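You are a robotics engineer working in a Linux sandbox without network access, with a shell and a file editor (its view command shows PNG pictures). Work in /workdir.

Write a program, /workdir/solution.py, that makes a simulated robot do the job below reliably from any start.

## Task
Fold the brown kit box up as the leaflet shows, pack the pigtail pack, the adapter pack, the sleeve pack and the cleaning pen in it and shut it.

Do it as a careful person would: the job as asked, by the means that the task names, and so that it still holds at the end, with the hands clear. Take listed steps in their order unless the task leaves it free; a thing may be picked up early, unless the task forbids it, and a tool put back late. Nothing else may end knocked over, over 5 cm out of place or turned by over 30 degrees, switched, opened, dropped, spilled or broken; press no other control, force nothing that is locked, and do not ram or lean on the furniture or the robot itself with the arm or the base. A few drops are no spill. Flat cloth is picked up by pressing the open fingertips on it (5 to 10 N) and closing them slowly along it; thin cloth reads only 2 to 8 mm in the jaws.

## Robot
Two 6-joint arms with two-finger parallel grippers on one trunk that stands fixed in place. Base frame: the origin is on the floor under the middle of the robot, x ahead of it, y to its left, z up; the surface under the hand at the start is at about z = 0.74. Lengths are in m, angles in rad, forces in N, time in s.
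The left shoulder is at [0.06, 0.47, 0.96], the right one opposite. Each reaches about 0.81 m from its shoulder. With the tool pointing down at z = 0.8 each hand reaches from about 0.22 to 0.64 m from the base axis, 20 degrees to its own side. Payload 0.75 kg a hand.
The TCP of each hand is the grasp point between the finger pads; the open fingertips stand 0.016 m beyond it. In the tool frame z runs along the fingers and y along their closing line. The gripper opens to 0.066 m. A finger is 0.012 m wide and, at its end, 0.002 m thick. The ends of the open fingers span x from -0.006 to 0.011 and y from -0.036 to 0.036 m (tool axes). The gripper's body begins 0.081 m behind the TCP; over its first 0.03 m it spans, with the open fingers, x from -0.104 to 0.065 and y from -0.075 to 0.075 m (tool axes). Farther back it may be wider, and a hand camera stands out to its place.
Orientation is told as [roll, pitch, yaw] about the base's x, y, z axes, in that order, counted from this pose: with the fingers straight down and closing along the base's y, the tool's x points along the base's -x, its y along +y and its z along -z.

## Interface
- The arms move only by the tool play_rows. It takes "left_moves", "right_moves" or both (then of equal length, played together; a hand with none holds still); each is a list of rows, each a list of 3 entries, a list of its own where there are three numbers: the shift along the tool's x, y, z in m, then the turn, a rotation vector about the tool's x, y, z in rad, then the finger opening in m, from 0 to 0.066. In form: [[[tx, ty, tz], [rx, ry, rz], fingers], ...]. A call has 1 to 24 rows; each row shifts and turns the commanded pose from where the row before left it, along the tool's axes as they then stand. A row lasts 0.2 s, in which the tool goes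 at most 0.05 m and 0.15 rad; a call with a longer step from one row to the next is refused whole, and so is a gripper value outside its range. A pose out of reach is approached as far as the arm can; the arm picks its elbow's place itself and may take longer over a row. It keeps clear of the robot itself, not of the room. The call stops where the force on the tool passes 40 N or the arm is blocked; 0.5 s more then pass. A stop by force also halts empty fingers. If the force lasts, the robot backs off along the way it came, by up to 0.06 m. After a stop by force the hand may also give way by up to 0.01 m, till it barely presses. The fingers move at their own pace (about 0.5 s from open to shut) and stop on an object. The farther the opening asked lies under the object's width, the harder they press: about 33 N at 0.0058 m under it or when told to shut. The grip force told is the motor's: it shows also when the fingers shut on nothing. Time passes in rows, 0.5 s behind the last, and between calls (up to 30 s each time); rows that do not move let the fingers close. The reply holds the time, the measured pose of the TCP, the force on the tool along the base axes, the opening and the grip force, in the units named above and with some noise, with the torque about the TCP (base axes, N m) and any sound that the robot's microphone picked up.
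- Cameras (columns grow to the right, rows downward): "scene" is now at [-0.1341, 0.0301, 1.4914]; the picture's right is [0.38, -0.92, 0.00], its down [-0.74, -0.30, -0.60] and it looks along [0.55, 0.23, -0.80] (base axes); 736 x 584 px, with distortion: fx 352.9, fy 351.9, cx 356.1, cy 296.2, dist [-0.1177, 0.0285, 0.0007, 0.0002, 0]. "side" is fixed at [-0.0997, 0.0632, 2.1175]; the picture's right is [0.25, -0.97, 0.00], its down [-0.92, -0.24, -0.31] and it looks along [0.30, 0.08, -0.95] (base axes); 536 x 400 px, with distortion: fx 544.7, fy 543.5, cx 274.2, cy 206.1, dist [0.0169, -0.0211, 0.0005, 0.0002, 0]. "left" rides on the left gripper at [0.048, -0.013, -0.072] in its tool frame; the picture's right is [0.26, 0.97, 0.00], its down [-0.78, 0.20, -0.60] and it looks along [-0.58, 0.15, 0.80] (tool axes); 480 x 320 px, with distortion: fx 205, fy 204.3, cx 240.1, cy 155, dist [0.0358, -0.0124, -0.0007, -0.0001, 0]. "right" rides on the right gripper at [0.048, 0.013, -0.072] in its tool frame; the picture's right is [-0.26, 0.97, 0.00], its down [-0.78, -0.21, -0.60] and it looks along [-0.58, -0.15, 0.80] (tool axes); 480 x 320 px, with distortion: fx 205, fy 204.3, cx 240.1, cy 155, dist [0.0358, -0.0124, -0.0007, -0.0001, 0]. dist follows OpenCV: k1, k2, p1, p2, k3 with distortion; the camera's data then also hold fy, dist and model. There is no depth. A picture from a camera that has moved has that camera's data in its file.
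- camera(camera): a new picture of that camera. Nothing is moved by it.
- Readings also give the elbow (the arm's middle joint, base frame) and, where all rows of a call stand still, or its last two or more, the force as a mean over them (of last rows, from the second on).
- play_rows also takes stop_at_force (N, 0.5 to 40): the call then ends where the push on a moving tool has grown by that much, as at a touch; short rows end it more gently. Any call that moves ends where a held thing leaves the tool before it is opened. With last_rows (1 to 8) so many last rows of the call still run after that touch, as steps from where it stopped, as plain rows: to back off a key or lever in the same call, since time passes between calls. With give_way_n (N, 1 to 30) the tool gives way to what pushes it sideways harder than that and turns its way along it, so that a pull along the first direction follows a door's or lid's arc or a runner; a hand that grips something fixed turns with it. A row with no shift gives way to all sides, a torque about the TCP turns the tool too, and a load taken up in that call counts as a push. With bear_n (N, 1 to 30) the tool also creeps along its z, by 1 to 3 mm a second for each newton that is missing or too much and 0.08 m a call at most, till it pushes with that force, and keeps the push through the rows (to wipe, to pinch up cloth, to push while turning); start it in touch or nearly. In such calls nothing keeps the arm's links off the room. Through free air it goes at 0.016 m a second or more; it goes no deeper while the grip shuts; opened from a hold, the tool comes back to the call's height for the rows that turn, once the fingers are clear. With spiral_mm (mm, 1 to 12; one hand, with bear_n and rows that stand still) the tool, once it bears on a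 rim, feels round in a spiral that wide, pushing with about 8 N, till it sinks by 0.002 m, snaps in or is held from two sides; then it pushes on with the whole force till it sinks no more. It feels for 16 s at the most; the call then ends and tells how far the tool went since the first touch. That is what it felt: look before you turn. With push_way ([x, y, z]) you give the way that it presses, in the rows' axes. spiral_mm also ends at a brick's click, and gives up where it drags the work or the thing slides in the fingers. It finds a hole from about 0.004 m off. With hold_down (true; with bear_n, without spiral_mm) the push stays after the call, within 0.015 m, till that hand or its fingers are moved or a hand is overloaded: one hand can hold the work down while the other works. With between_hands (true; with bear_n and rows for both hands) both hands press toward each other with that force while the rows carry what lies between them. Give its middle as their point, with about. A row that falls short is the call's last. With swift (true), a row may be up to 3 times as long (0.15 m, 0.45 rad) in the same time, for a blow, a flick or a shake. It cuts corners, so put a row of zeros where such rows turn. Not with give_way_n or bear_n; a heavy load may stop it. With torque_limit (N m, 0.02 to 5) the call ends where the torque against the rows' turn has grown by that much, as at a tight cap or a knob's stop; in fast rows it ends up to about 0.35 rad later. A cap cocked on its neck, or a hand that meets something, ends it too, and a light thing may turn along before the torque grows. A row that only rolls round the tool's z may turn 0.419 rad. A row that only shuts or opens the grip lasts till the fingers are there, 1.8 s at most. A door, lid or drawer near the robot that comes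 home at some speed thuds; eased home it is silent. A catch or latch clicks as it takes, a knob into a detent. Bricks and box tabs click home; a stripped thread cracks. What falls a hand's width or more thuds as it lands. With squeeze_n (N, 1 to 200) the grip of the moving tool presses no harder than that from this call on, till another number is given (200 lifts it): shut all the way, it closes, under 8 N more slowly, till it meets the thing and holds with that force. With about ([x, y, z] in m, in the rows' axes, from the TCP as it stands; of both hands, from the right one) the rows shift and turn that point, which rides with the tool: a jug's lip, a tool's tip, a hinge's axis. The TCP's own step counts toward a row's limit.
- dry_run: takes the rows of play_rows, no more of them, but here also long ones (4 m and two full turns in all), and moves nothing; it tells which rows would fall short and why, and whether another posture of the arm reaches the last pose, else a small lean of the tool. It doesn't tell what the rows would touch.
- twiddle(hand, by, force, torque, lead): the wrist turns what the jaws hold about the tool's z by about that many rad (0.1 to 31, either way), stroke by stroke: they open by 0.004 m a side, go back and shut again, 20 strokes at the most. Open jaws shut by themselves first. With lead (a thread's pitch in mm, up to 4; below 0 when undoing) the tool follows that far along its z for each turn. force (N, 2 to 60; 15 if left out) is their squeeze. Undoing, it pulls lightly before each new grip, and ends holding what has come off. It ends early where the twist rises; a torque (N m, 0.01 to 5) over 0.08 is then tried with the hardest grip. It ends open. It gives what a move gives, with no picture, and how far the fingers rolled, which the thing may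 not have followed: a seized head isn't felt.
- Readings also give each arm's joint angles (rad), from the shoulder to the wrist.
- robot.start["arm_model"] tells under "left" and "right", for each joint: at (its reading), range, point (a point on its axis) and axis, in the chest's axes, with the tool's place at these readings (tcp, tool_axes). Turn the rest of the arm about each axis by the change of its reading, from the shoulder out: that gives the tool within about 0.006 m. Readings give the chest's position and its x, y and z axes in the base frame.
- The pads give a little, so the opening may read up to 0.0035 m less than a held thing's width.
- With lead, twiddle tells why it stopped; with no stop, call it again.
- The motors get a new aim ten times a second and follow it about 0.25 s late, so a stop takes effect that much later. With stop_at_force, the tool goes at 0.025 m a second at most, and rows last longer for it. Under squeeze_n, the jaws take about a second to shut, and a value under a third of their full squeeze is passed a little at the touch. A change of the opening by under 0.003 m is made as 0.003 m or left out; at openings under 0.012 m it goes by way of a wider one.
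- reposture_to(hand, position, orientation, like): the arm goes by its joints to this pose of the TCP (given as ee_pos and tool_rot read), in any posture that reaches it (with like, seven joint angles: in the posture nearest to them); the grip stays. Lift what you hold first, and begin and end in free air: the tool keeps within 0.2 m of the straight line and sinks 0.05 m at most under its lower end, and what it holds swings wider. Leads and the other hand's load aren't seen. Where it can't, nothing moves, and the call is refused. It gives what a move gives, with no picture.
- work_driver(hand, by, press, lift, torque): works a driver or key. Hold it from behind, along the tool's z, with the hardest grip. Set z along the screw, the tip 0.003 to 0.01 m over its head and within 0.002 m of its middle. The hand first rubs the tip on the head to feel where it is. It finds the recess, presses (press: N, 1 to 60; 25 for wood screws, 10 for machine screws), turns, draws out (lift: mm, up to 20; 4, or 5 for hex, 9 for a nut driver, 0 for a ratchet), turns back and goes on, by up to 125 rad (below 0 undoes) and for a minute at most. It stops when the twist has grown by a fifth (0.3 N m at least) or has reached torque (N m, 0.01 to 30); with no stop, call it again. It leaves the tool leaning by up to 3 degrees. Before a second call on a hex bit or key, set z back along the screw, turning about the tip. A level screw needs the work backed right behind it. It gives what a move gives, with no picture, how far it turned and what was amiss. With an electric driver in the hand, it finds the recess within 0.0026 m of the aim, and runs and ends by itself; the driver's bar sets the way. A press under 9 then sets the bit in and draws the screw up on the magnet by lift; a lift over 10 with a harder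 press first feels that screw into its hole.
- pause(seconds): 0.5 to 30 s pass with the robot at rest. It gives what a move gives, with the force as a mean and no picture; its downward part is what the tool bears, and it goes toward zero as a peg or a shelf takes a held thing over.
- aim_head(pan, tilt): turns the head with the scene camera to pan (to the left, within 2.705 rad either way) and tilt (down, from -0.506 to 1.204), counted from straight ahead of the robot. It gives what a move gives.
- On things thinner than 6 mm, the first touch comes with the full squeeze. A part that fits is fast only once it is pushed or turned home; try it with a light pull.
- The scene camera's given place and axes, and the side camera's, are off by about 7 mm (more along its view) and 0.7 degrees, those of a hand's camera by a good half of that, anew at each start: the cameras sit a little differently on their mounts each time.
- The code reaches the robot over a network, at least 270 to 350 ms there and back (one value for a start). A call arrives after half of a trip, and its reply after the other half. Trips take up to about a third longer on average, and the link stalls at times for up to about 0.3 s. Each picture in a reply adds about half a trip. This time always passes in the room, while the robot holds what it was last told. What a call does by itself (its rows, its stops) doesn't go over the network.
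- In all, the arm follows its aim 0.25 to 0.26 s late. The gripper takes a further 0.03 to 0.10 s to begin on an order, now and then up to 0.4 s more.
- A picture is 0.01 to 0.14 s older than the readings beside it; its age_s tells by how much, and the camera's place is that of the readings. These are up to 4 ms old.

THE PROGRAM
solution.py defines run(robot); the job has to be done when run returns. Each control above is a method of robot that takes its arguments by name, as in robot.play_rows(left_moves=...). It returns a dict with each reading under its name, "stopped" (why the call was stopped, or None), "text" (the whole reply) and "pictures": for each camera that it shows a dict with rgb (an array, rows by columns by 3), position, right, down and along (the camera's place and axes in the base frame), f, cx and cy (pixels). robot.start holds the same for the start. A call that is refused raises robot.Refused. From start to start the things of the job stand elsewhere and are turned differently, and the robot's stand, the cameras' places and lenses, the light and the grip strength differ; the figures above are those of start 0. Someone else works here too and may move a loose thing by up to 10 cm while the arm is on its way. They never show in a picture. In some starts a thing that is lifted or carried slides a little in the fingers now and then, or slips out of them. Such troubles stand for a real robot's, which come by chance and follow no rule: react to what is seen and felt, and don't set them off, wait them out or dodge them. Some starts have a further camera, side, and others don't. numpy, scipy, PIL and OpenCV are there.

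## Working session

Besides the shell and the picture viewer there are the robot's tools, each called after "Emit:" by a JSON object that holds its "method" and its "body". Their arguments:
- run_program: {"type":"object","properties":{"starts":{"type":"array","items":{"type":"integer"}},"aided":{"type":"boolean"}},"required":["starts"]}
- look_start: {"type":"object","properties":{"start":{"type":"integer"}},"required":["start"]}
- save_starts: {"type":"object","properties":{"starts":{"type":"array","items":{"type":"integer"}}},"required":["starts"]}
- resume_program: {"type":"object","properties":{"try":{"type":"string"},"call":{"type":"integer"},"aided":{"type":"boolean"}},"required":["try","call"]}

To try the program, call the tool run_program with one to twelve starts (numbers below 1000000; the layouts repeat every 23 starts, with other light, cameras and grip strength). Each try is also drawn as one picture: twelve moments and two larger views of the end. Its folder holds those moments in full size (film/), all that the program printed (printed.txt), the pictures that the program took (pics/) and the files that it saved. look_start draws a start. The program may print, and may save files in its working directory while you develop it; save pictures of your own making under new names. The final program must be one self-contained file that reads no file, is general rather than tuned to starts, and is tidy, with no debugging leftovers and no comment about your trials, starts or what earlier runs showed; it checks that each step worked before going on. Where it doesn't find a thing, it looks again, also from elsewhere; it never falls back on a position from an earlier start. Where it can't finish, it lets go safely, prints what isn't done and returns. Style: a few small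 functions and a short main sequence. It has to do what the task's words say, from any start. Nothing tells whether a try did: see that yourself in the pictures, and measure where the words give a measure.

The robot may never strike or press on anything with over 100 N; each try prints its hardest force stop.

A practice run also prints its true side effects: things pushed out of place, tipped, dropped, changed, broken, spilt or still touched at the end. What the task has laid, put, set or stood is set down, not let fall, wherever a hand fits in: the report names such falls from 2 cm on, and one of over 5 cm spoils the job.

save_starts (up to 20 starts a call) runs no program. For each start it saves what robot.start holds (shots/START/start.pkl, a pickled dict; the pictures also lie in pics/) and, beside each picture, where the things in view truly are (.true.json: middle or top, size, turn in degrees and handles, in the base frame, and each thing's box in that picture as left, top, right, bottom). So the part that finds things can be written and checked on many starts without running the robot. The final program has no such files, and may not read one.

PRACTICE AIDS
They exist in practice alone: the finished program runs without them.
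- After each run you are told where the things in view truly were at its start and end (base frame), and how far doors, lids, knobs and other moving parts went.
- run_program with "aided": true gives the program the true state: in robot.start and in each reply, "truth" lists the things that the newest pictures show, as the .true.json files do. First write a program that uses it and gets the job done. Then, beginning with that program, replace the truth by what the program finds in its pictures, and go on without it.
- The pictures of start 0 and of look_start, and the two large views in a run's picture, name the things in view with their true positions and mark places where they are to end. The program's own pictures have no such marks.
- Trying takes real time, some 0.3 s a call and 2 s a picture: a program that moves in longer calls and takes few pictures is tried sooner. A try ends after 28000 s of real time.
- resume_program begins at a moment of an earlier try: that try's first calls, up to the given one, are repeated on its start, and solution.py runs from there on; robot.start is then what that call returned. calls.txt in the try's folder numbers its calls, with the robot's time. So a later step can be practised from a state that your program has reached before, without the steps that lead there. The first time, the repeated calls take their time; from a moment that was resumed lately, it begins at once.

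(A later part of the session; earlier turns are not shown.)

View /workdir/dev/ov0.png

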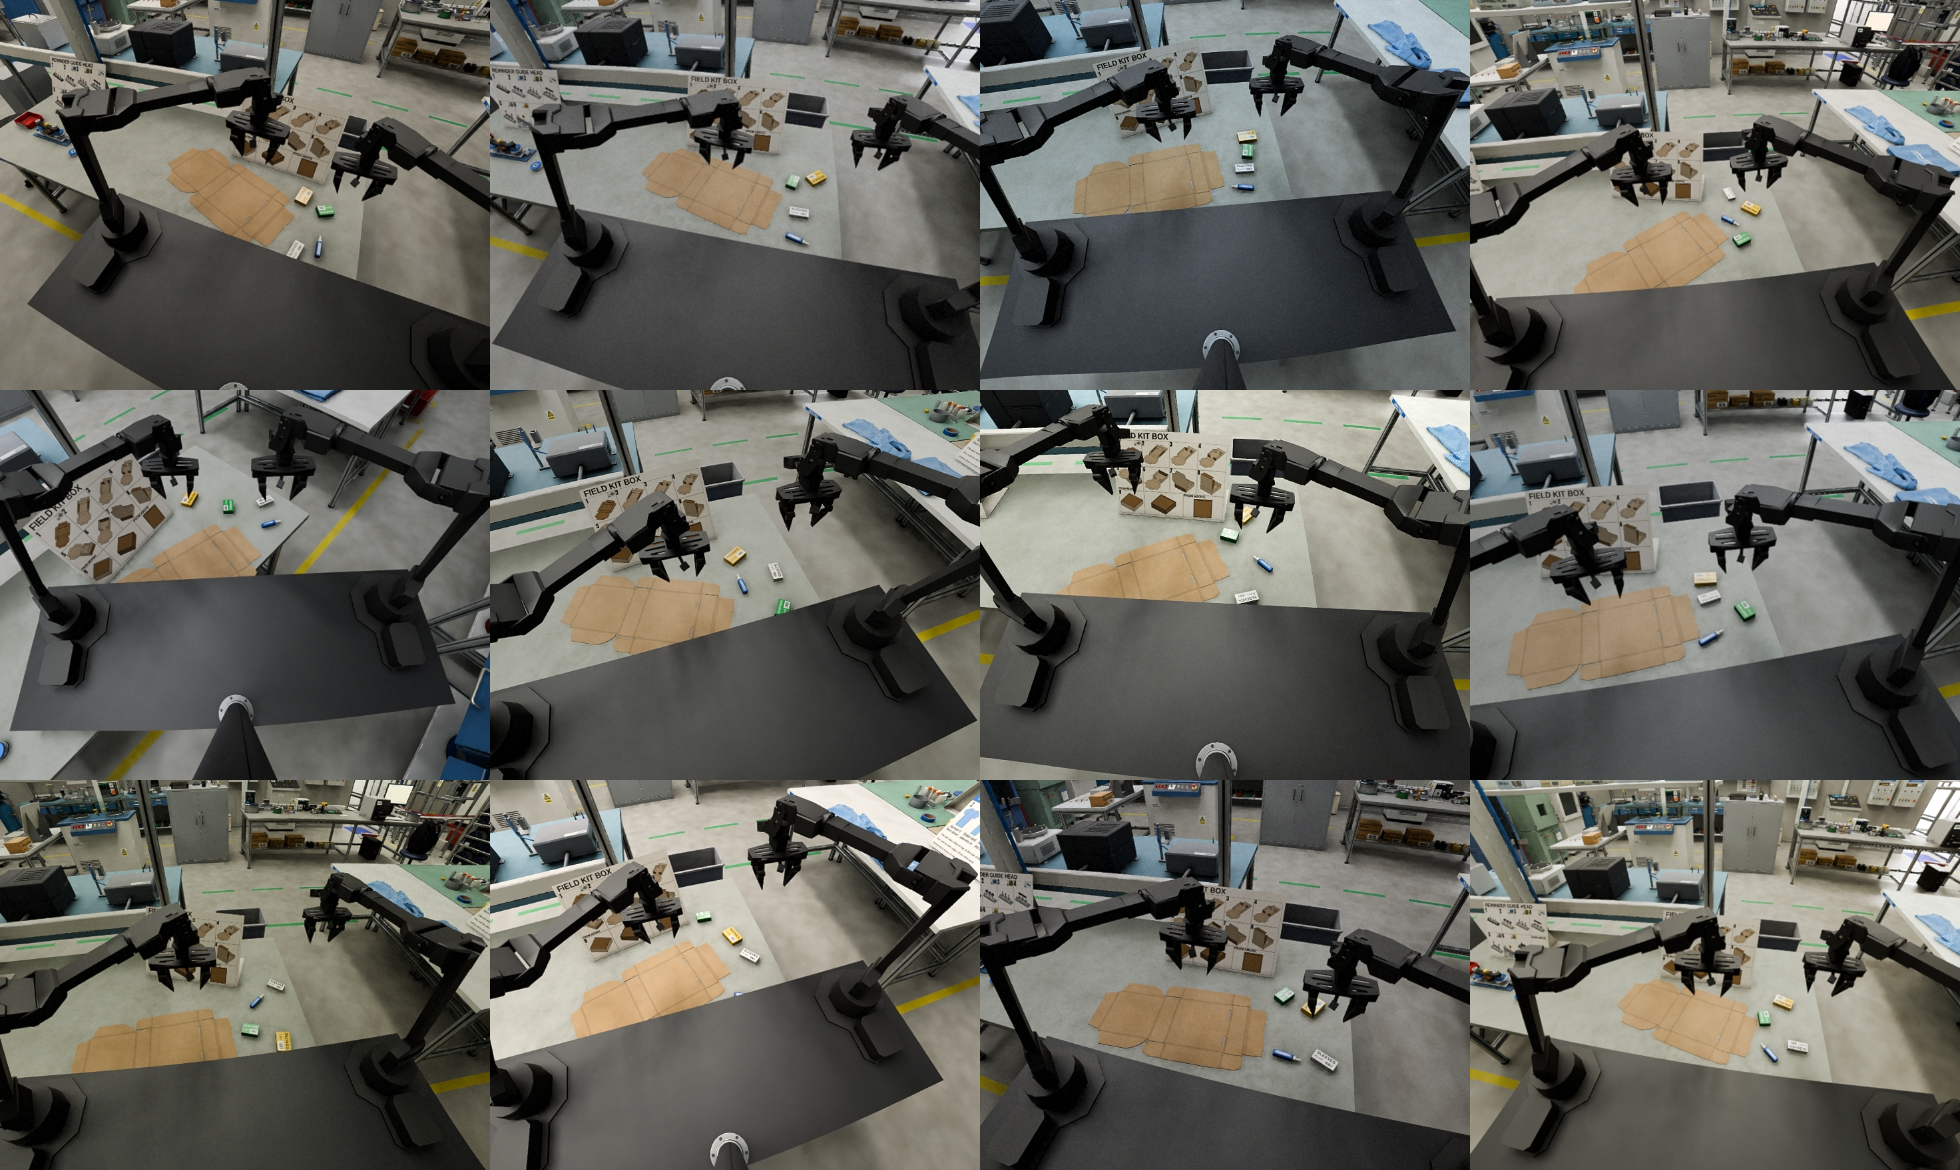

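View /workdir/dev/ov1.png

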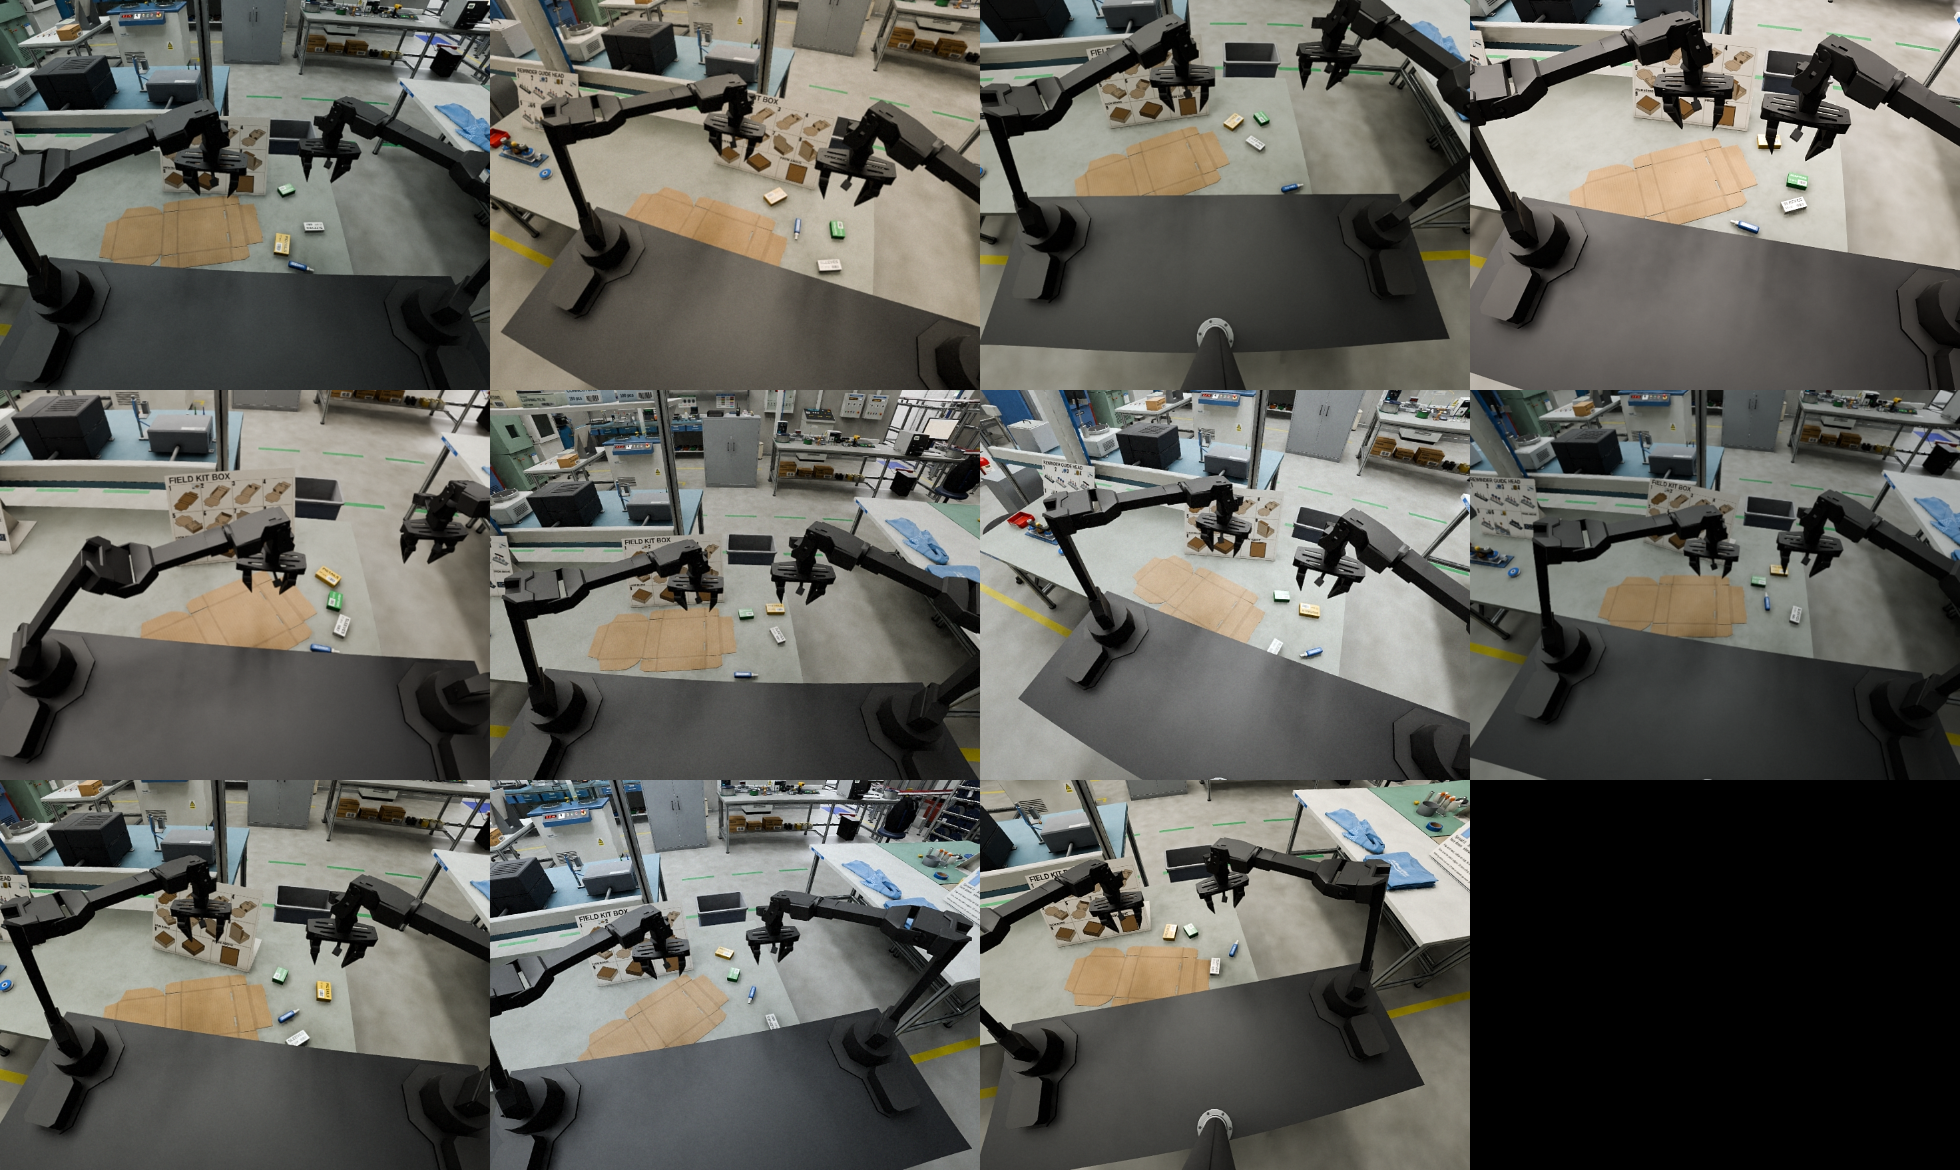

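```bash
cd /workdir; cat > dev/t.py <<'E'
import json,pickle,numpy as np,cv2,glob,sys
for s in map(int,sys.argv[1:]):
    T={}
    for f in glob.glob(f'shots/{s}/pics/*.true.json'):
        for t in json.load(open(f))['things']: T[t['name']]=t
    for n,t in T.items():
        t.pop('box',None); print(t)
E
python3 dev/t.py 13 6; python3 - <<'E'
import cv2,numpy as np
a=cv2.imread('shots/6/pics/000_scene.png')[50:210,190:390]
b=cv2.imread('shots/6/pics/000_left.png')
cv2.imwrite('dev/a.png',cv2.resize(a,None,fx=5,fy=5,interpolation=cv2.INTER_CUBIC))
ims=[cv2.imread(f'shots/{s}/pics/000_left.png')[::-1,::-1] for s in [4,6,13,20,0,8,10,18,15]]
cv2.imwrite('dev/b.png',np.vstack([np.hstack(ims[i*3:i*3+3]) for i in range(3)]))
E
```

```text
{'name': 'brown kit box', 'centre': [0.249, 0.192, 0.741], 'size': [0.183, 0.183, 0.003], 'yaw': -2.0, 'tilt': 0, 'foot_top_z': [0.74, 0.743]}
{'name': 'pigtail pack', 'centre': [0.479, 0.066, 0.75], 'size': [0.075, 0.048, 0.02], 'yaw': 141.0, 'tilt': 0, 'foot_top_z': [0.74, 0.76]}
{'name': 'brown kit box inside', 'top': [0.249, 0.194, 0.743], 'size': [0.156, 0.146], 'yaw': -2.0}
{'name': 'adapter pack', 'centre': [0.409, -0.168, 0.751], 'size': [0.06, 0.042, 0.022], 'yaw': 13.0, 'tilt': 0, 'foot_top_z': [0.74, 0.762]}
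{'name': 'sleeve pack', 'centre': [0.269, -0.157, 0.749], 'size': [0.07, 0.034, 0.018], 'yaw': -69.0, 'tilt': 0, 'foot_top_z': [0.74, 0.758]}
{'name': 'cleaning pen', 'centre': [0.368, -0.037, 0.749], 'size': [0.082, 0.018, 0.018], 'yaw': -175.0, 'tilt': 0, 'foot_top_z': [0.74, 0.758]}
{'name': 'brown kit box right side', 'centre': [0.367, 0.187, 0.741], 'moves': 'turns', 'axis': [-0.04, -1.0, 0.0], 'pivot': [0.341, 0.188, 0.741], 'now': 0.0, 'shut_open': [90.0, 0.0]}
{'name': 'brown kit box right back ear', 'centre': [0.372, 0.305, 0.741], 'handles': [[0.369, 0.328, 0.741]], 'moves': 'turns', 'axis': [1.0, -0.04, 0.0], 'pivot': [0.372, 0.275, 0.741], 'now': 0.0, 'shut_open': [90.0, 0.0]}
{'name': 'brown kit box right front ear', 'centre': [0.362, 0.07, 0.741], 'handles': [[0.357, 0.047, 0.741]], 'moves': 'turns', 'axis': [-1.0, 0.04, 0.0], 'pivot': [0.364, 0.099, 0.741], 'now': -0.0, 'shut_open': [90.0, 0.0]}
{'name': 'brown kit box back wall', 'centre': [0.254, 0.31, 0.741], 'moves': 'turns', 'axis': [1.0, -0.04, 0.0], 'pivot': [0.253, 0.284, 0.741], 'now': -0.0, 'shut_open': [90.0, 0.0]}
{'name': 'brown kit box front wall', 'centre': [0.244, 0.074, 0.741], 'moves': 'turns', 'axis': [-1.0, 0.04, 0.0], 'pivot': [0.245, 0.101, 0.741], 'now': -0.0, 'shut_open': [90.0, 0.0]}
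{'name': 'brown kit box inner wall', 'centre': [0.242, 0.015, 0.741], 'handles': [[0.241, -0.003, 0.741]], 'moves': 'turns', 'axis': [-1.0, 0.04, 0.0], 'pivot': [0.243, 0.041, 0.741], 'now': -0.0, 'shut_open': [90.0, 0.0]}
{'name': 'brown kit box wall top', 'centre': [0.243, 0.044, 0.741], 'moves': 'turns', 'axis': [-1.0, 0.04, 0.0], 'pivot': [0.243, 0.048, 0.741], 'now': -0.0, 'shut_open': [90.0, 0.0]}
{'name': 'leaflet', 'centre': [0.667, 0.137, 0.873], 'size': [0.42, 0.193, 0.265], 'yaw': -91.0, 'tilt': 0, 'foot_top_z': [0.74, 1.005]}
{'name': 'brown kit box right lid wing', 'centre': [0.367, 0.422, 0.741], 'handles': [[0.384, 0.434, 0.741]], 'moves': 'turns', 'axis': [-0.04, -1.0, 0.0], 'pivot': [0.346, 0.42, 0.741], 'now': 0.0, 'shut_open': [90.0, 0.0]}
{'name': 'brown kit box left side', 'centre': [0.131, 0.197, 0.741], 'moves': 'turns', 'axis': [0.04, 1.0, 0.0], 'pivot': [0.158, 0.196, 0.741], 'now': 0.0, 'shut_open': [90.0, 0.0]}
{'name': 'brown kit box', 'centre': [0.318, 0.203, 0.741], 'size': [0.183, 0.183, 0.003], 'yaw': 25.0, 'tilt': 0, 'foot_top_z': [0.74, 0.743]}
{'name': 'pigtail pack', 'centre': [0.599, -0.069, 0.75], 'size': [0.075, 0.048, 0.02], 'yaw': 142.0, 'tilt': 0, 'foot_top_z': [0.74, 0.76]}
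{'name': 'brown kit box inside', 'top': [0.317, 0.205, 0.743], 'size': [0.156, 0.146], 'yaw': 25.0}
{'name': 'adapter pack', 'centre': [0.494, -0.012, 0.751], 'size': [0.06, 0.042, 0.022], 'yaw': 74.0, 'tilt': 0, 'foot_top_z': [0.74, 0.762]}
{'name': 'sleeve pack', 'centre': [0.241, -0.071, 0.749], 'size': [0.07, 0.034, 0.018], 'yaw': 107.0, 'tilt': 0, 'foot_top_z': [0.74, 0.758]}
{'name': 'cleaning pen', 'centre': [0.378, -0.127, 0.749], 'size': [0.082, 0.018, 0.018], 'yaw': 47.0, 'tilt': 0, 'foot_top_z': [0.74, 0.758]}
{'name': 'brown kit box right side', 'centre': [0.425, 0.254, 0.741], 'moves': 'turns', 'axis': [0.43, -0.91, 0.0], 'pivot': [0.401, 0.242, 0.741], 'now': 0.0, 'shut_open': [90.0, 0.0]}
{'name': 'brown kit box inner wall', 'centre': [0.393, 0.043, 0.741], 'handles': [[0.401, 0.026, 0.741]], 'moves': 'turns', 'axis': [-0.91, -0.43, 0.0], 'pivot': [0.382, 0.066, 0.741], 'now': -0.0, 'shut_open': [90.0, 0.0]}
{'name': 'brown kit box right back ear', 'centre': [0.375, 0.36, 0.741], 'handles': [[0.361, 0.379, 0.741]], 'moves': 'turns', 'axis': [0.91, 0.43, 0.0], 'pivot': [0.388, 0.334, 0.741], 'now': 0.0, 'shut_open': [90.0, 0.0]}
{'name': 'brown kit box left front ear', 'centre': [0.261, 0.047, 0.741], 'handles': [[0.28, 0.031, 0.741]], 'moves': 'turns', 'axis': [-0.91, -0.43, 0.0], 'pivot': [0.248, 0.073, 0.741], 'now': -0.0, 'shut_open': [90.0, 0.0]}
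{'name': 'brown kit box wall top', 'centre': [0.381, 0.069, 0.741], 'moves': 'turns', 'axis': [-0.91, -0.43, 0.0], 'pivot': [0.379, 0.072, 0.741], 'now': -0.0, 'shut_open': [90.0, 0.0]}
{'name': 'brown kit box front wall', 'centre': [0.368, 0.096, 0.741], 'moves': 'turns', 'axis': [-0.91, -0.43, 0.0], 'pivot': [0.357, 0.12, 0.741], 'now': -0.0, 'shut_open': [90.0, 0.0]}
{'name': 'leaflet', 'centre': [0.674, 0.215, 0.873], 'size': [0.42, 0.193, 0.265], 'yaw': -94.0, 'tilt': 0, 'foot_top_z': [0.74, 1.005]}
{'name': 'brown kit box right front ear', 'centre': [0.475, 0.147, 0.741], 'handles': [[0.48, 0.125, 0.741]], 'moves': 'turns', 'axis': [-0.91, -0.43, 0.0], 'pivot': [0.463, 0.174, 0.741], 'now': -0.0, 'shut_open': [90.0, 0.0]}
{'name': 'brown kit box back wall', 'centre': [0.268, 0.31, 0.741], 'moves': 'turns', 'axis': [0.91, 0.43, 0.0], 'pivot': [0.279, 0.286, 0.741], 'now': -0.0, 'shut_open': [90.0, 0.0]}
{'name': 'brown kit box right lid wing', 'centre': [0.316, 0.462, 0.741], 'handles': [[0.325, 0.48, 0.741]], 'moves': 'turns', 'axis': [0.43, -0.91, 0.0], 'pivot': [0.298, 0.45, 0.741], 'now': 0.0, 'shut_open': [90.0, 0.0]}
```

View /workdir/dev/a.png

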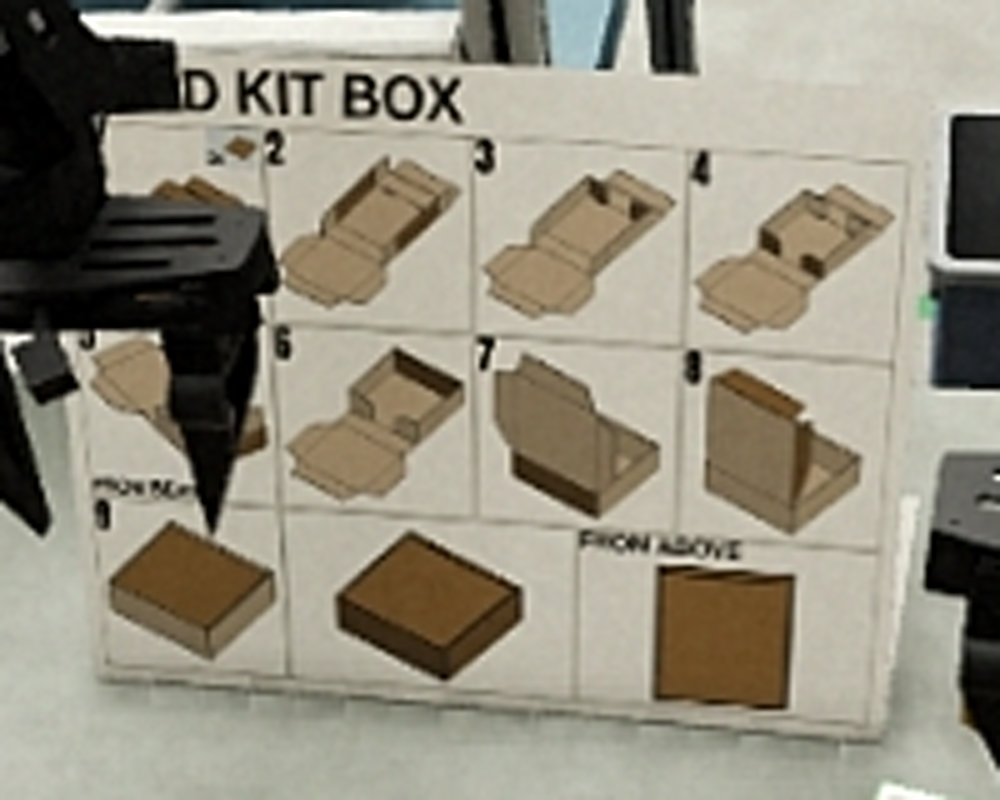

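View /workdir/dev/b.png

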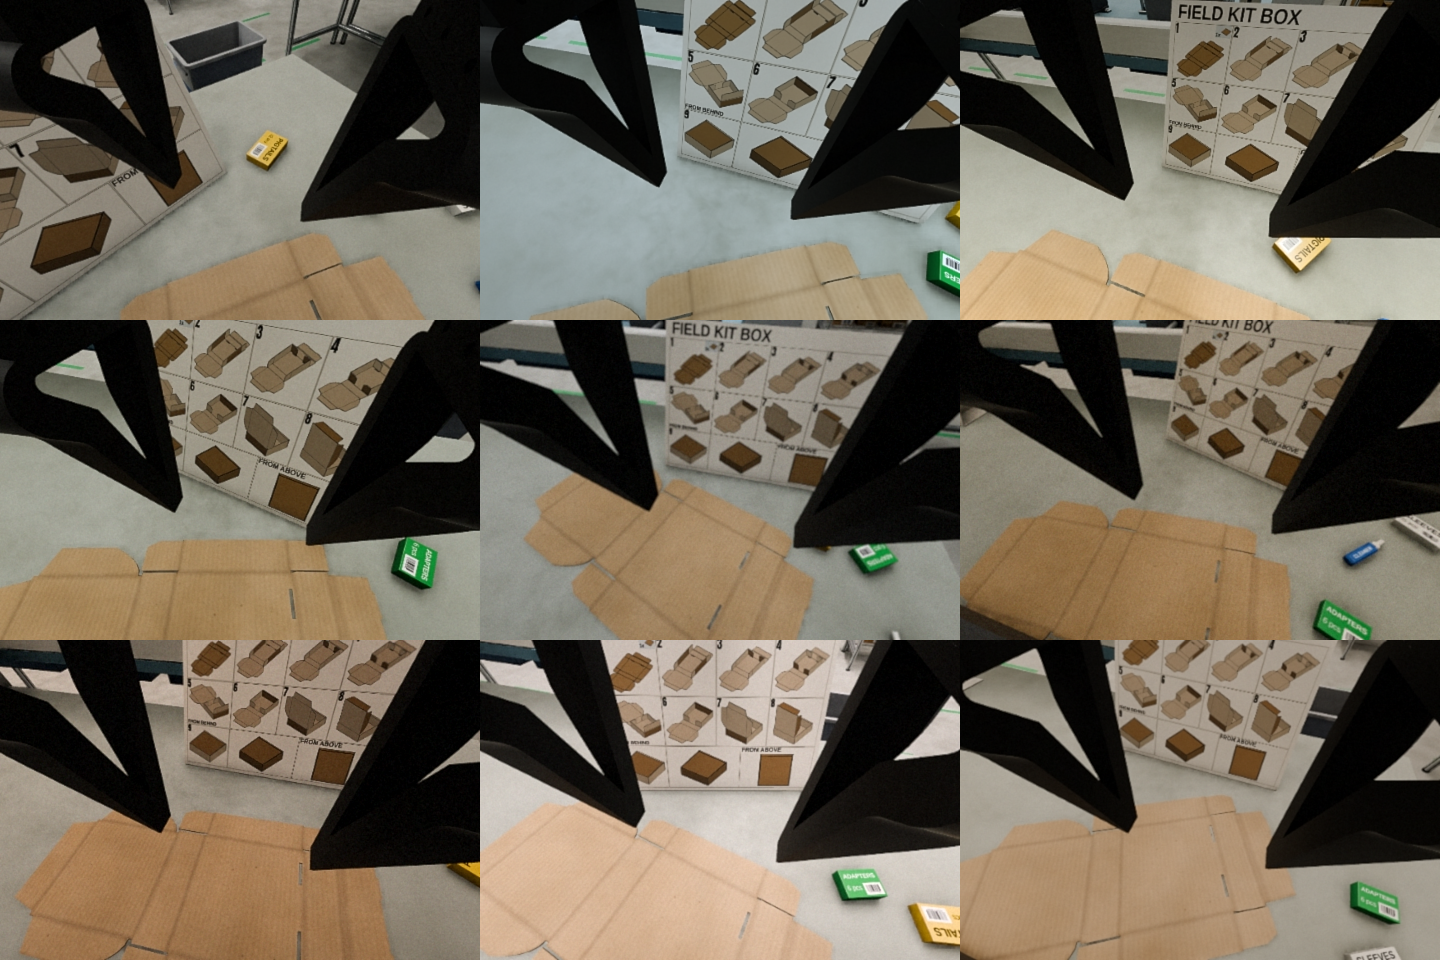

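```bash
cd /workdir; cat > dev/lib0.py <<'E'
import numpy as np, cv2, pickle, time
from scipy.spatial.transform import Rotation as Rot
R0=np.diag([-1.,1,-1])
def rpy(r,p,y): return Rot.from_euler('xyz',[r,p,y]).as_matrix()@R0
def D(x): return np.radians(x)
class Bot:
    def __init__(s,robot):
        s.r=robot; s.last=robot.start
        s.cmd={h:s.meas(h) for h in('left','right')}
        s.g={h:robot.start[h+'_grip_width'] for h in('left','right')}
    def meas(s,h):
        return np.array(s.last[h+'_ee_pos']),rpy(*s.last[h+'_tool_rot'])
    def rows(s,h,p,R,n,g):
        p0,Ra=s.cmd[h]; out=[]
        rv=Rot.from_matrix(Ra.T@R).as_rotvec()/n; dp=(np.array(p)-p0)/n
        for i in range(n):
            out.append([(Ra.T@dp).tolist(),rv.tolist(),float(g)]); Ra=Ra@Rot.from_rotvec(rv).as_matrix()
        return out
    def move(s,v=0.03,w=0.13,still=0,opts={},**t):
        n=1
        for h,(p,R,g) in t.items():
            n=max(n,int(np.ceil(np.linalg.norm(np.array(p)-s.cmd[h][0])/v)),int(np.ceil(Rot.from_matrix(s.cmd[h][1].T@R).magnitude()/w)))
        rows={h:s.rows(h,p,R,n,g)+[[[0,0,0],[0,0,0],g]]*still for h,(p,R,g) in t.items()}
        for i in range(0,n+still,24):
            s.last=s.r.play_rows(**{h+'_moves':r[i:i+24] for h,r in rows.items()},**opts)
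            if s.last['stopped']: print('STOP',s.last['stopped']); break
        for h,(p,R,g) in t.items():
            s.cmd[h]=(np.array(p,float),R); s.g[h]=g
            m,Rm=s.meas(h)
            print(h,'t',s.last['time_s'],'cmd',np.round(p,4),'err',np.round(m-p,4),np.round(np.degrees(Rot.from_matrix(Rm@R.T).as_rotvec()),1),'F',s.last[h+'_force'],'w',s.last[h+'_grip_width'])
        return s.last
E
cat > dev/e1.py <<'E'
def run(robot):
    b=Bot(robot)
    log=[]
    def cam(c):
        r=robot.camera(camera=c); log.append(r); return r
    r=b.move(left=([0.40,0.2,0.98],rpy(0,D(-40),0),0.066),right=([0.35,-0.3,1.05],rpy(0,0,0),0.066))
    print(r['text']); print(r.keys(), r['pictures'].keys())
    r=cam('left'); print(r['text']); print(r.get('truth'))
    for y,z,x in [(0.24,0.93,0.53),(0.10,0.93,0.53),(0.10,0.85,0.49),(0.24,0.85,0.49)]:
        b.move(left=([x,y,z],rpy(0,D(-40),0),0.066)); cam('left')
    b.move(left=([0.4,0.2,0.98],rpy(0,D(0),0),0.066)); cam('left')
    for x,y,z in [(0.28,0.2,0.98),(0.28,0.1,0.9),(0.28,0.3,0.95)]:
        b.move(left=([x,y,z],rpy(0,D(20),0),0.066)); cam('left')
    cam('scene');cam('side')
    pickle.dump(log,open('log.pkl','wb'))
E
cat dev/lib0.py dev/e1.py > solution.py
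```

```text
(no output)
```

Emit:
{"method": "run_program", "body": {"starts": [13], "aided": true}}

```text
start 13: the program ran to its end; ended at 23 s after 20 calls; force stops 0; side effects: none; picture: runs/003_start13/film.png
truly, at the start (base frame, m): brown kit box middle [0.249, 0.192, 0.741], turned -2.0 degrees; pigtail pack middle [0.479, 0.066, 0.75], turned 141.0 degrees; brown kit box inside top [0.249, 0.194, 0.743], turned -2.0 degrees; adapter pack middle [0.409, -0.168, 0.751], turned 13.0 degrees; sleeve pack middle [0.269, -0.157, 0.749], turned -69.0 degrees; cleaning pen middle [0.368, -0.037, 0.749], turned -175.0 degrees; brown kit box right side middle [0.367, 0.187, 0.741], turned to 0.0 degrees (shut 90.0, open 0.0); brown kit box right back ear middle [0.372, 0.305, 0.741], turned to 0.0 degrees (shut 90.0, open 0.0); brown kit box right front ear middle [0.362, 0.07, 0.741], turned to -0.0 degrees (shut 90.0, open 0.0); brown kit box back wall middle [0.254, 0.31, 0.741], turned to -0.0 degrees (shut 90.0, open 0.0); brown kit box front wall middle [0.244, 0.074, 0.741], turned to -0.0 degrees (shut 90.0, open 0.0); brown kit box inner wall middle [0.242, 0.015, 0.741], turned to -0.0 degrees (shut 90.0, open 0.0); brown kit box wall top middle [0.243, 0.044, 0.741], turned to -0.0 degrees (shut 90.0, open 0.0); leaflet middle [0.667, 0.137, 0.873], turned -91.0 degrees; brown kit box right lid wing middle [0.367, 0.422, 0.741], turned to 0.0 degrees (shut 90.0, open 0.0); brown kit box left side middle [0.131, 0.197, 0.741], turned to 0.0 degrees (shut 90.0, open 0.0)
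truly, at the end (base frame, m): brown kit box middle [0.249, 0.192, 0.741], turned -2.0 degrees; pigtail pack middle [0.479, 0.066, 0.75], turned 141.0 degrees; brown kit box inside top [0.249, 0.194, 0.743], turned -2.0 degrees; adapter pack middle [0.409, -0.168, 0.751], turned 13.0 degrees; sleeve pack middle [0.269, -0.157, 0.749], turned -69.0 degrees; cleaning pen middle [0.368, -0.037, 0.749], turned -175.0 degrees; brown kit box back wall middle [0.254, 0.31, 0.741], turned to -0.0 degrees (shut 90.0, open 0.0); brown kit box right back ear middle [0.372, 0.305, 0.741], turned to 0.0 degrees (shut 90.0, open 0.0); brown kit box lid middle [0.259, 0.423, 0.741], turned to 0.0 degrees (shut 90.0, open 0.0); brown kit box right side middle [0.367, 0.187, 0.741], turned to 0.0 degrees (shut 90.0, open 0.0); brown kit box left back ear middle [0.136, 0.315, 0.741], turned to 0.0 degrees (shut 90.0, open 0.0); brown kit box right lid wing middle [0.367, 0.422, 0.741], turned to 0.0 degrees (shut 90.0, open 0.0); brown kit box left side middle [0.131, 0.197, 0.741], turned to 0.0 degrees (shut 90.0, open 0.0); brown kit box left lid wing middle [0.151, 0.431, 0.741], turned to 0.0 degrees (shut 90.0, open 0.0); brown kit box front wall middle [0.244, 0.074, 0.741], turned to -0.0 degrees (shut 90.0, open 0.0); brown kit box lid flap middle [0.264, 0.532, 0.741], turned to 0.0 degrees (shut 90.0, open 0.0)
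truly, parts that move: brown kit box right side turns from 90 (shut) to 0 (open) degrees: 0 at the start, 0 to 0 on the way, 0 at the end; brown kit box right back ear turns from 90 (shut) to 0 (open) degrees: 0 at the start, 0 to 0 on the way, 0 at the end; brown kit box right front ear turns from 90 (shut) to 0 (open) degrees: -0 at the start, -0 to -0 on the way, -0 at the end; brown kit box back wall turns from 90 (shut) to 0 (open) degrees: -0 at the start, -0 to -0 on the way, -0 at the end; brown kit box front wall turns from 90 (shut) to 0 (open) degrees: -0 at the start, -0 to -0 on the way, -0 at the end; brown kit box inner wall turns from 90 (shut) to 0 (open) degrees: -0 at the start, -0 to -0 on the way, -0 at the end; brown kit box wall top turns from 90 (shut) to 0 (open) degrees: -0 at the start, -0 to -0 on the way, -0 at the end; brown kit box right lid wing turns from 90 (shut) to 0 (open) degrees: 0 at the start, 0 to 0 on the way, 0 at the end
': [-1.0, 0.04, 0.0], 'pivot': [0.364, 0.099, 0.741], 'now': -0.0, 'shut_open': [90.0, 0.0]}, {'name': 'brown kit box right back ear', 'centre': [0.372, 0.305, 0.741], 'handles': [[0.369, 0.328, 0.741]], 'moves': 'turns', 'axis': [1.0, -0.04, 0.0], 'pivot': [0.372, 0.275, 0.741], 'now': 0.0, 'shut_open': [90.0, 0.0]}, {'name': 'brown kit box front wall', 'centre': [0.244, 0.074, 0.741], 'moves': 'turns', 'axis': [-1.0, 0.04, 0.0], 'pivot': [0.245, 0.101, 0.741], 'now': -0.0, 'shut_open': [90.0, 0.0]}, {'name': 'brown kit box back wall', 'centre': [0.254, 0.31, 0.741], 'moves': 'turns', 'axis': [1.0, -0.04, 0.0], 'pivot': [0.253, 0.284, 0.741], 'now': -0.0, 'shut_open': [90.0, 0.0]}, {'name': 'leaflet', 'centre': [0.667, 0.137, 0.873], 'size': [0.42, 0.193, 0.265], 'yaw': -91.0, 'tilt': 0, 'foot_top_z': [0.74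, 1.005]}, {'name': 'brown kit box wall top', 'centre': [0.243, 0.044, 0.741], 'moves': 'turns', 'axis': [-1.0, 0.04, 0.0], 'pivot': [0.243, 0.048, 0.741], 'now': -0.0, 'shut_open': [90.0, 0.0]}, {'name': 'brown kit box inner wall', 'centre': [0.242, 0.015, 0.741], 'handles': [[0.241, -0.003, 0.741]], 'moves': 'turns', 'axis': [-1.0, 0.04, 0.0], 'pivot': [0.243, 0.041, 0.741], 'now': -0.0, 'shut_open': [90.0, 0.0]}, {'name': 'brown kit box right lid wing', 'centre': [0.367, 0.422, 0.741], 'handles': [[0.384, 0.434, 0.741]], 'moves': 'turns', 'axis': [-0.04, -1.0, 0.0], 'pivot': [0.346, 0.42, 0.741], 'now': 0.0, 'shut_open': [90.0, 0.0]}, {'name': 'brown kit box left side', 'centre': [0.131, 0.197, 0.741], 'moves': 'turns', 'axis': [0.04, 1.0, 0.0], 'pivot': [0.158, 0.196, 0.741], 'now': 0.0, 'shut_open': [90.0, 0.0]}]
left t 4.7 cmd [0.53 0.24 0.93] err [-0.0015  0.0005 -0.0001] [-0.   0.1  0.5] F [-5.0, 3.1, 0.4] w 0.066
left t 7.0 cmd [0.53 0.1  0.93] err [-0.0012  0.0006 -0.0013] [ 0.  -0.1  0.1] F [-6.4, 6.9, 0.0] w 0.066
left t 9.0 cmd [0.49 0.1  0.85] err [0.0017 0.0014 0.0058] [-0.5 -0.4  0.5] F [1.0, -0.8, 3.2] w 0.066
left t 11.3 cmd [0.49 0.24 0.85] err [-0.0006  0.0011 -0.0054] [0.3 0.4 0.4] F [5.9, -4.6, -3.2] w 0.066
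left t 13.9 cmd [0.4  0.2  0.98] err [-0.0013  0.0024 -0.0016] [-0.1 -0.1 -0. ] F [-4.0, 3.2, -1.3] w 0.066
left t 16.1 cmd [0.28 0.2  0.98] err [ 0.0034 -0.0006 -0.004 ] [ 0.2 -0.2  0.1] F [6.9, -4.5, -0.6] w 0.066
left t 18.4 cmd [0.28 0.1  0.9 ] err [-0.0003  0.0044  0.0004] [ 0.3 -0.1 -0.2] F [-4.5, 5.8, 0.6] w 0.066
left t 21.2 cmd [0.28 0.3  0.95] err [ 0.0009 -0.0019 -0.0013] [-0.3  0.1  0.2] F [5.7, -3.9, -1.0] w 0.066
```

```bash
cd /workdir; ls runs/*; ls runs/003_start13/pics runs/003_start13/film; cat runs/003_start13/calls.txt | cut -c1-200; head -c 2500 runs/003_start13/printed.txt; python3 - <<'E'
import cv2,numpy as np,glob
fs=sorted(glob.glob('runs/003_start13/pics/*left.png'))
ims=[cv2.imread(f)[::-1,::-1] for f in fs][-9:]
print(fs)
cv2.imwrite('dev/b.png',cv2.resize(np.vstack([np.hstack(ims[i*3:i*3+3]) for i in range(3)]),None,fx=1.35,fy=1.35,interpolation=cv2.INTER_CUBIC))
E
```

```text
calls.txt
film
film.png
log.pkl
pics
printed.txt
solution.py
runs/003_start13/film:
00_0s.png
01_5s.png
02_5s.png
03_11s.png
04_11s.png
05_16s.png
06_16s.png
07_22s.png
08_22s.png
09_22s.png
10_22s.png
11_23s.png

runs/003_start13/pics:
000_left.json
000_left.png
000_right.json
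000_right.png
000_scene.json
000_scene.png
000_side.json
000_side.png
002_left.json
002_left.png
004_left.json
004_left.png
007_left.json
007_left.png
009_left.json
009_left.png
012_left.json
012_left.png
014_left.json
014_left.png
016_left.json
016_left.png
019_left.json
019_left.png
021_left.json
021_left.png
023_scene.json
023_scene.png
024_side.json
024_side.png
1 2.3 s play_rows
2 2.7 s camera
3 4.7 s play_rows
4 5.0 s camera
5 7.0 s play_rows
6 7.4 s camera
7 9.0 s play_rows
8 9.3 s camera
9 11.3 s play_rows
10 11.7 s camera
11 13.9 s play_rows
12 14.2 s camera
13 16.1 s play_rows
14 16.4 s camera
15 18.4 s play_rows
16 18.8 s camera
17 21.2 s play_rows
18 21.5 s camera
19 22.0 s camera
20 22.6 s camera
left t 2.3 cmd [0.4  0.2  0.98] err [ 0.0014  0.0002 -0.0033] [0.2 0.4 0.7] F [4.5, -5.6, -1.1] w 0.066
right t 2.3 cmd [ 0.35 -0.3   1.05] err [ 0.0005  0.0023 -0.0011] [-0.1  0.5  0. ] F [7.0, 4.2, 3.7] w 0.066
time_s: 2.3
left_ee_pos: [0.4014, 0.2002, 0.9767]
left_tool_rot: [0.004, -0.691, 0.009]
left_force: [4.5, -5.6, -1.1]
left_ft_torque: [0.11, 0.06, 0.13]
left_grip_width: 0.066
left_grip_force: 0.0
left_joint angles: [0.902, 0.047, 0.0, 1.958, -0.756, 0.829, 1.351]
left_elbow: [0.1059, 0.412, 1.2569]
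right_ee_pos: [0.3505, -0.2977, 1.0489]
right_tool_rot: [-0.002, 0.009, 0.0]
right_force: [7.0, 4.2, 3.7]
right_ft_torque: [-0.18, 0.22, -0.02]
right_grip_width: 0.066
right_grip_force: 0.1
right_joint angles: [0.532, -0.065, 0.0, 1.684, 0.003, 1.531, 0.532]
right_elbow: [0.094, -0.4501, 1.263]
left joints allow a turn about the tool's z of: [4.363, -1.571]
right joints allow a turn about the tool's z of: [2.443, -3.491]
chest position: [0.0002, -0.0, 0.96]
chest axes: [[1.0, 0.0, 0.0], [0.0, 1.0, 0.0], [0.0, 0.0, 1.0]]
head pan, tilt: [0.347, 0.906]
dict_keys(['stopped', 'text', 'time_s', 'left_ee_pos', 'left_tool_rot', 'left_force', 'left_ft_torque', 'left_grip_width', 'left_grip_force', 'left_joint angles', 'left_elbow', 'right_ee_pos', 'right_tool_rot', 'right_force', 'right_ft_torque', 'right_grip_width', 'right_grip_force', 'right_joint angles', 'right_elbow', "left joints allow a turn about the tool's z of", "right joints allow a turn about the tool's z of", 'chest position', 'chest axes', 'head pan, tilt', 'truth', 'pictures']) dict_keys([])
taken
[{'name': 'brown kit box', 'centre': [0.249, 0.192, 0.741], 'size': [0.183, 0.183, 0.003], 'yaw': -2.0, 'tilt': 0, 'foot_top_z': [0.74, 0.743]}, {'name': 'pigtail pack', 'centre': [0.479, 0.066, 0.75], 'size': [0.075, 0.048, 0.02], 'yaw': 141.0, 'tilt': 0, 'foot_top_z': [0.74, 0.76]}, {'name': 'brown kit box inside', 'top': [0.249, 0.194, 0.743], 'size': [0.156, 0.146], 'yaw': -2.0}, {'name': 'adapter pack', 'centre': [0.409, -0.168, 0.751], 'size': [0.06, 0.042, 0.022], 'yaw': 13.0, 'tilt': 0, 'foot_top_z': [0.74, 0.762]}, {'name': 'sleeve pack', 'centre': [0.269, -0.157, 0.749], 'size': [0.07, 0.034, 0.018], 'yaw': -69.0, 'tilt': 0, 'foot_top_z': [0.74, 0.758]}, {'name': 'cleaning pen', 'centre': [0.368, -0.037, 0.749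], 'size': [0.082, 0.018, 0.018], 'yaw': -175.0, 'tilt': 0, 'foot_top_z': [0.74, 0.758]}, {'name': 'brown kit box right side', 'centre': [0.367, 0.187, 0.741], 'moves': 'turns', 'axis':['runs/003_start13/pics/000_left.png', 'runs/003_start13/pics/002_left.png', 'runs/003_start13/pics/004_left.png', 'runs/003_start13/pics/007_left.png', 'runs/003_start13/pics/009_left.png', 'runs/003_start13/pics/012_left.png', 'runs/003_start13/pics/014_left.png', 'runs/003_start13/pics/016_left.png', 'runs/003_start13/pics/019_left.png', 'runs/003_start13/pics/021_left.png']
```

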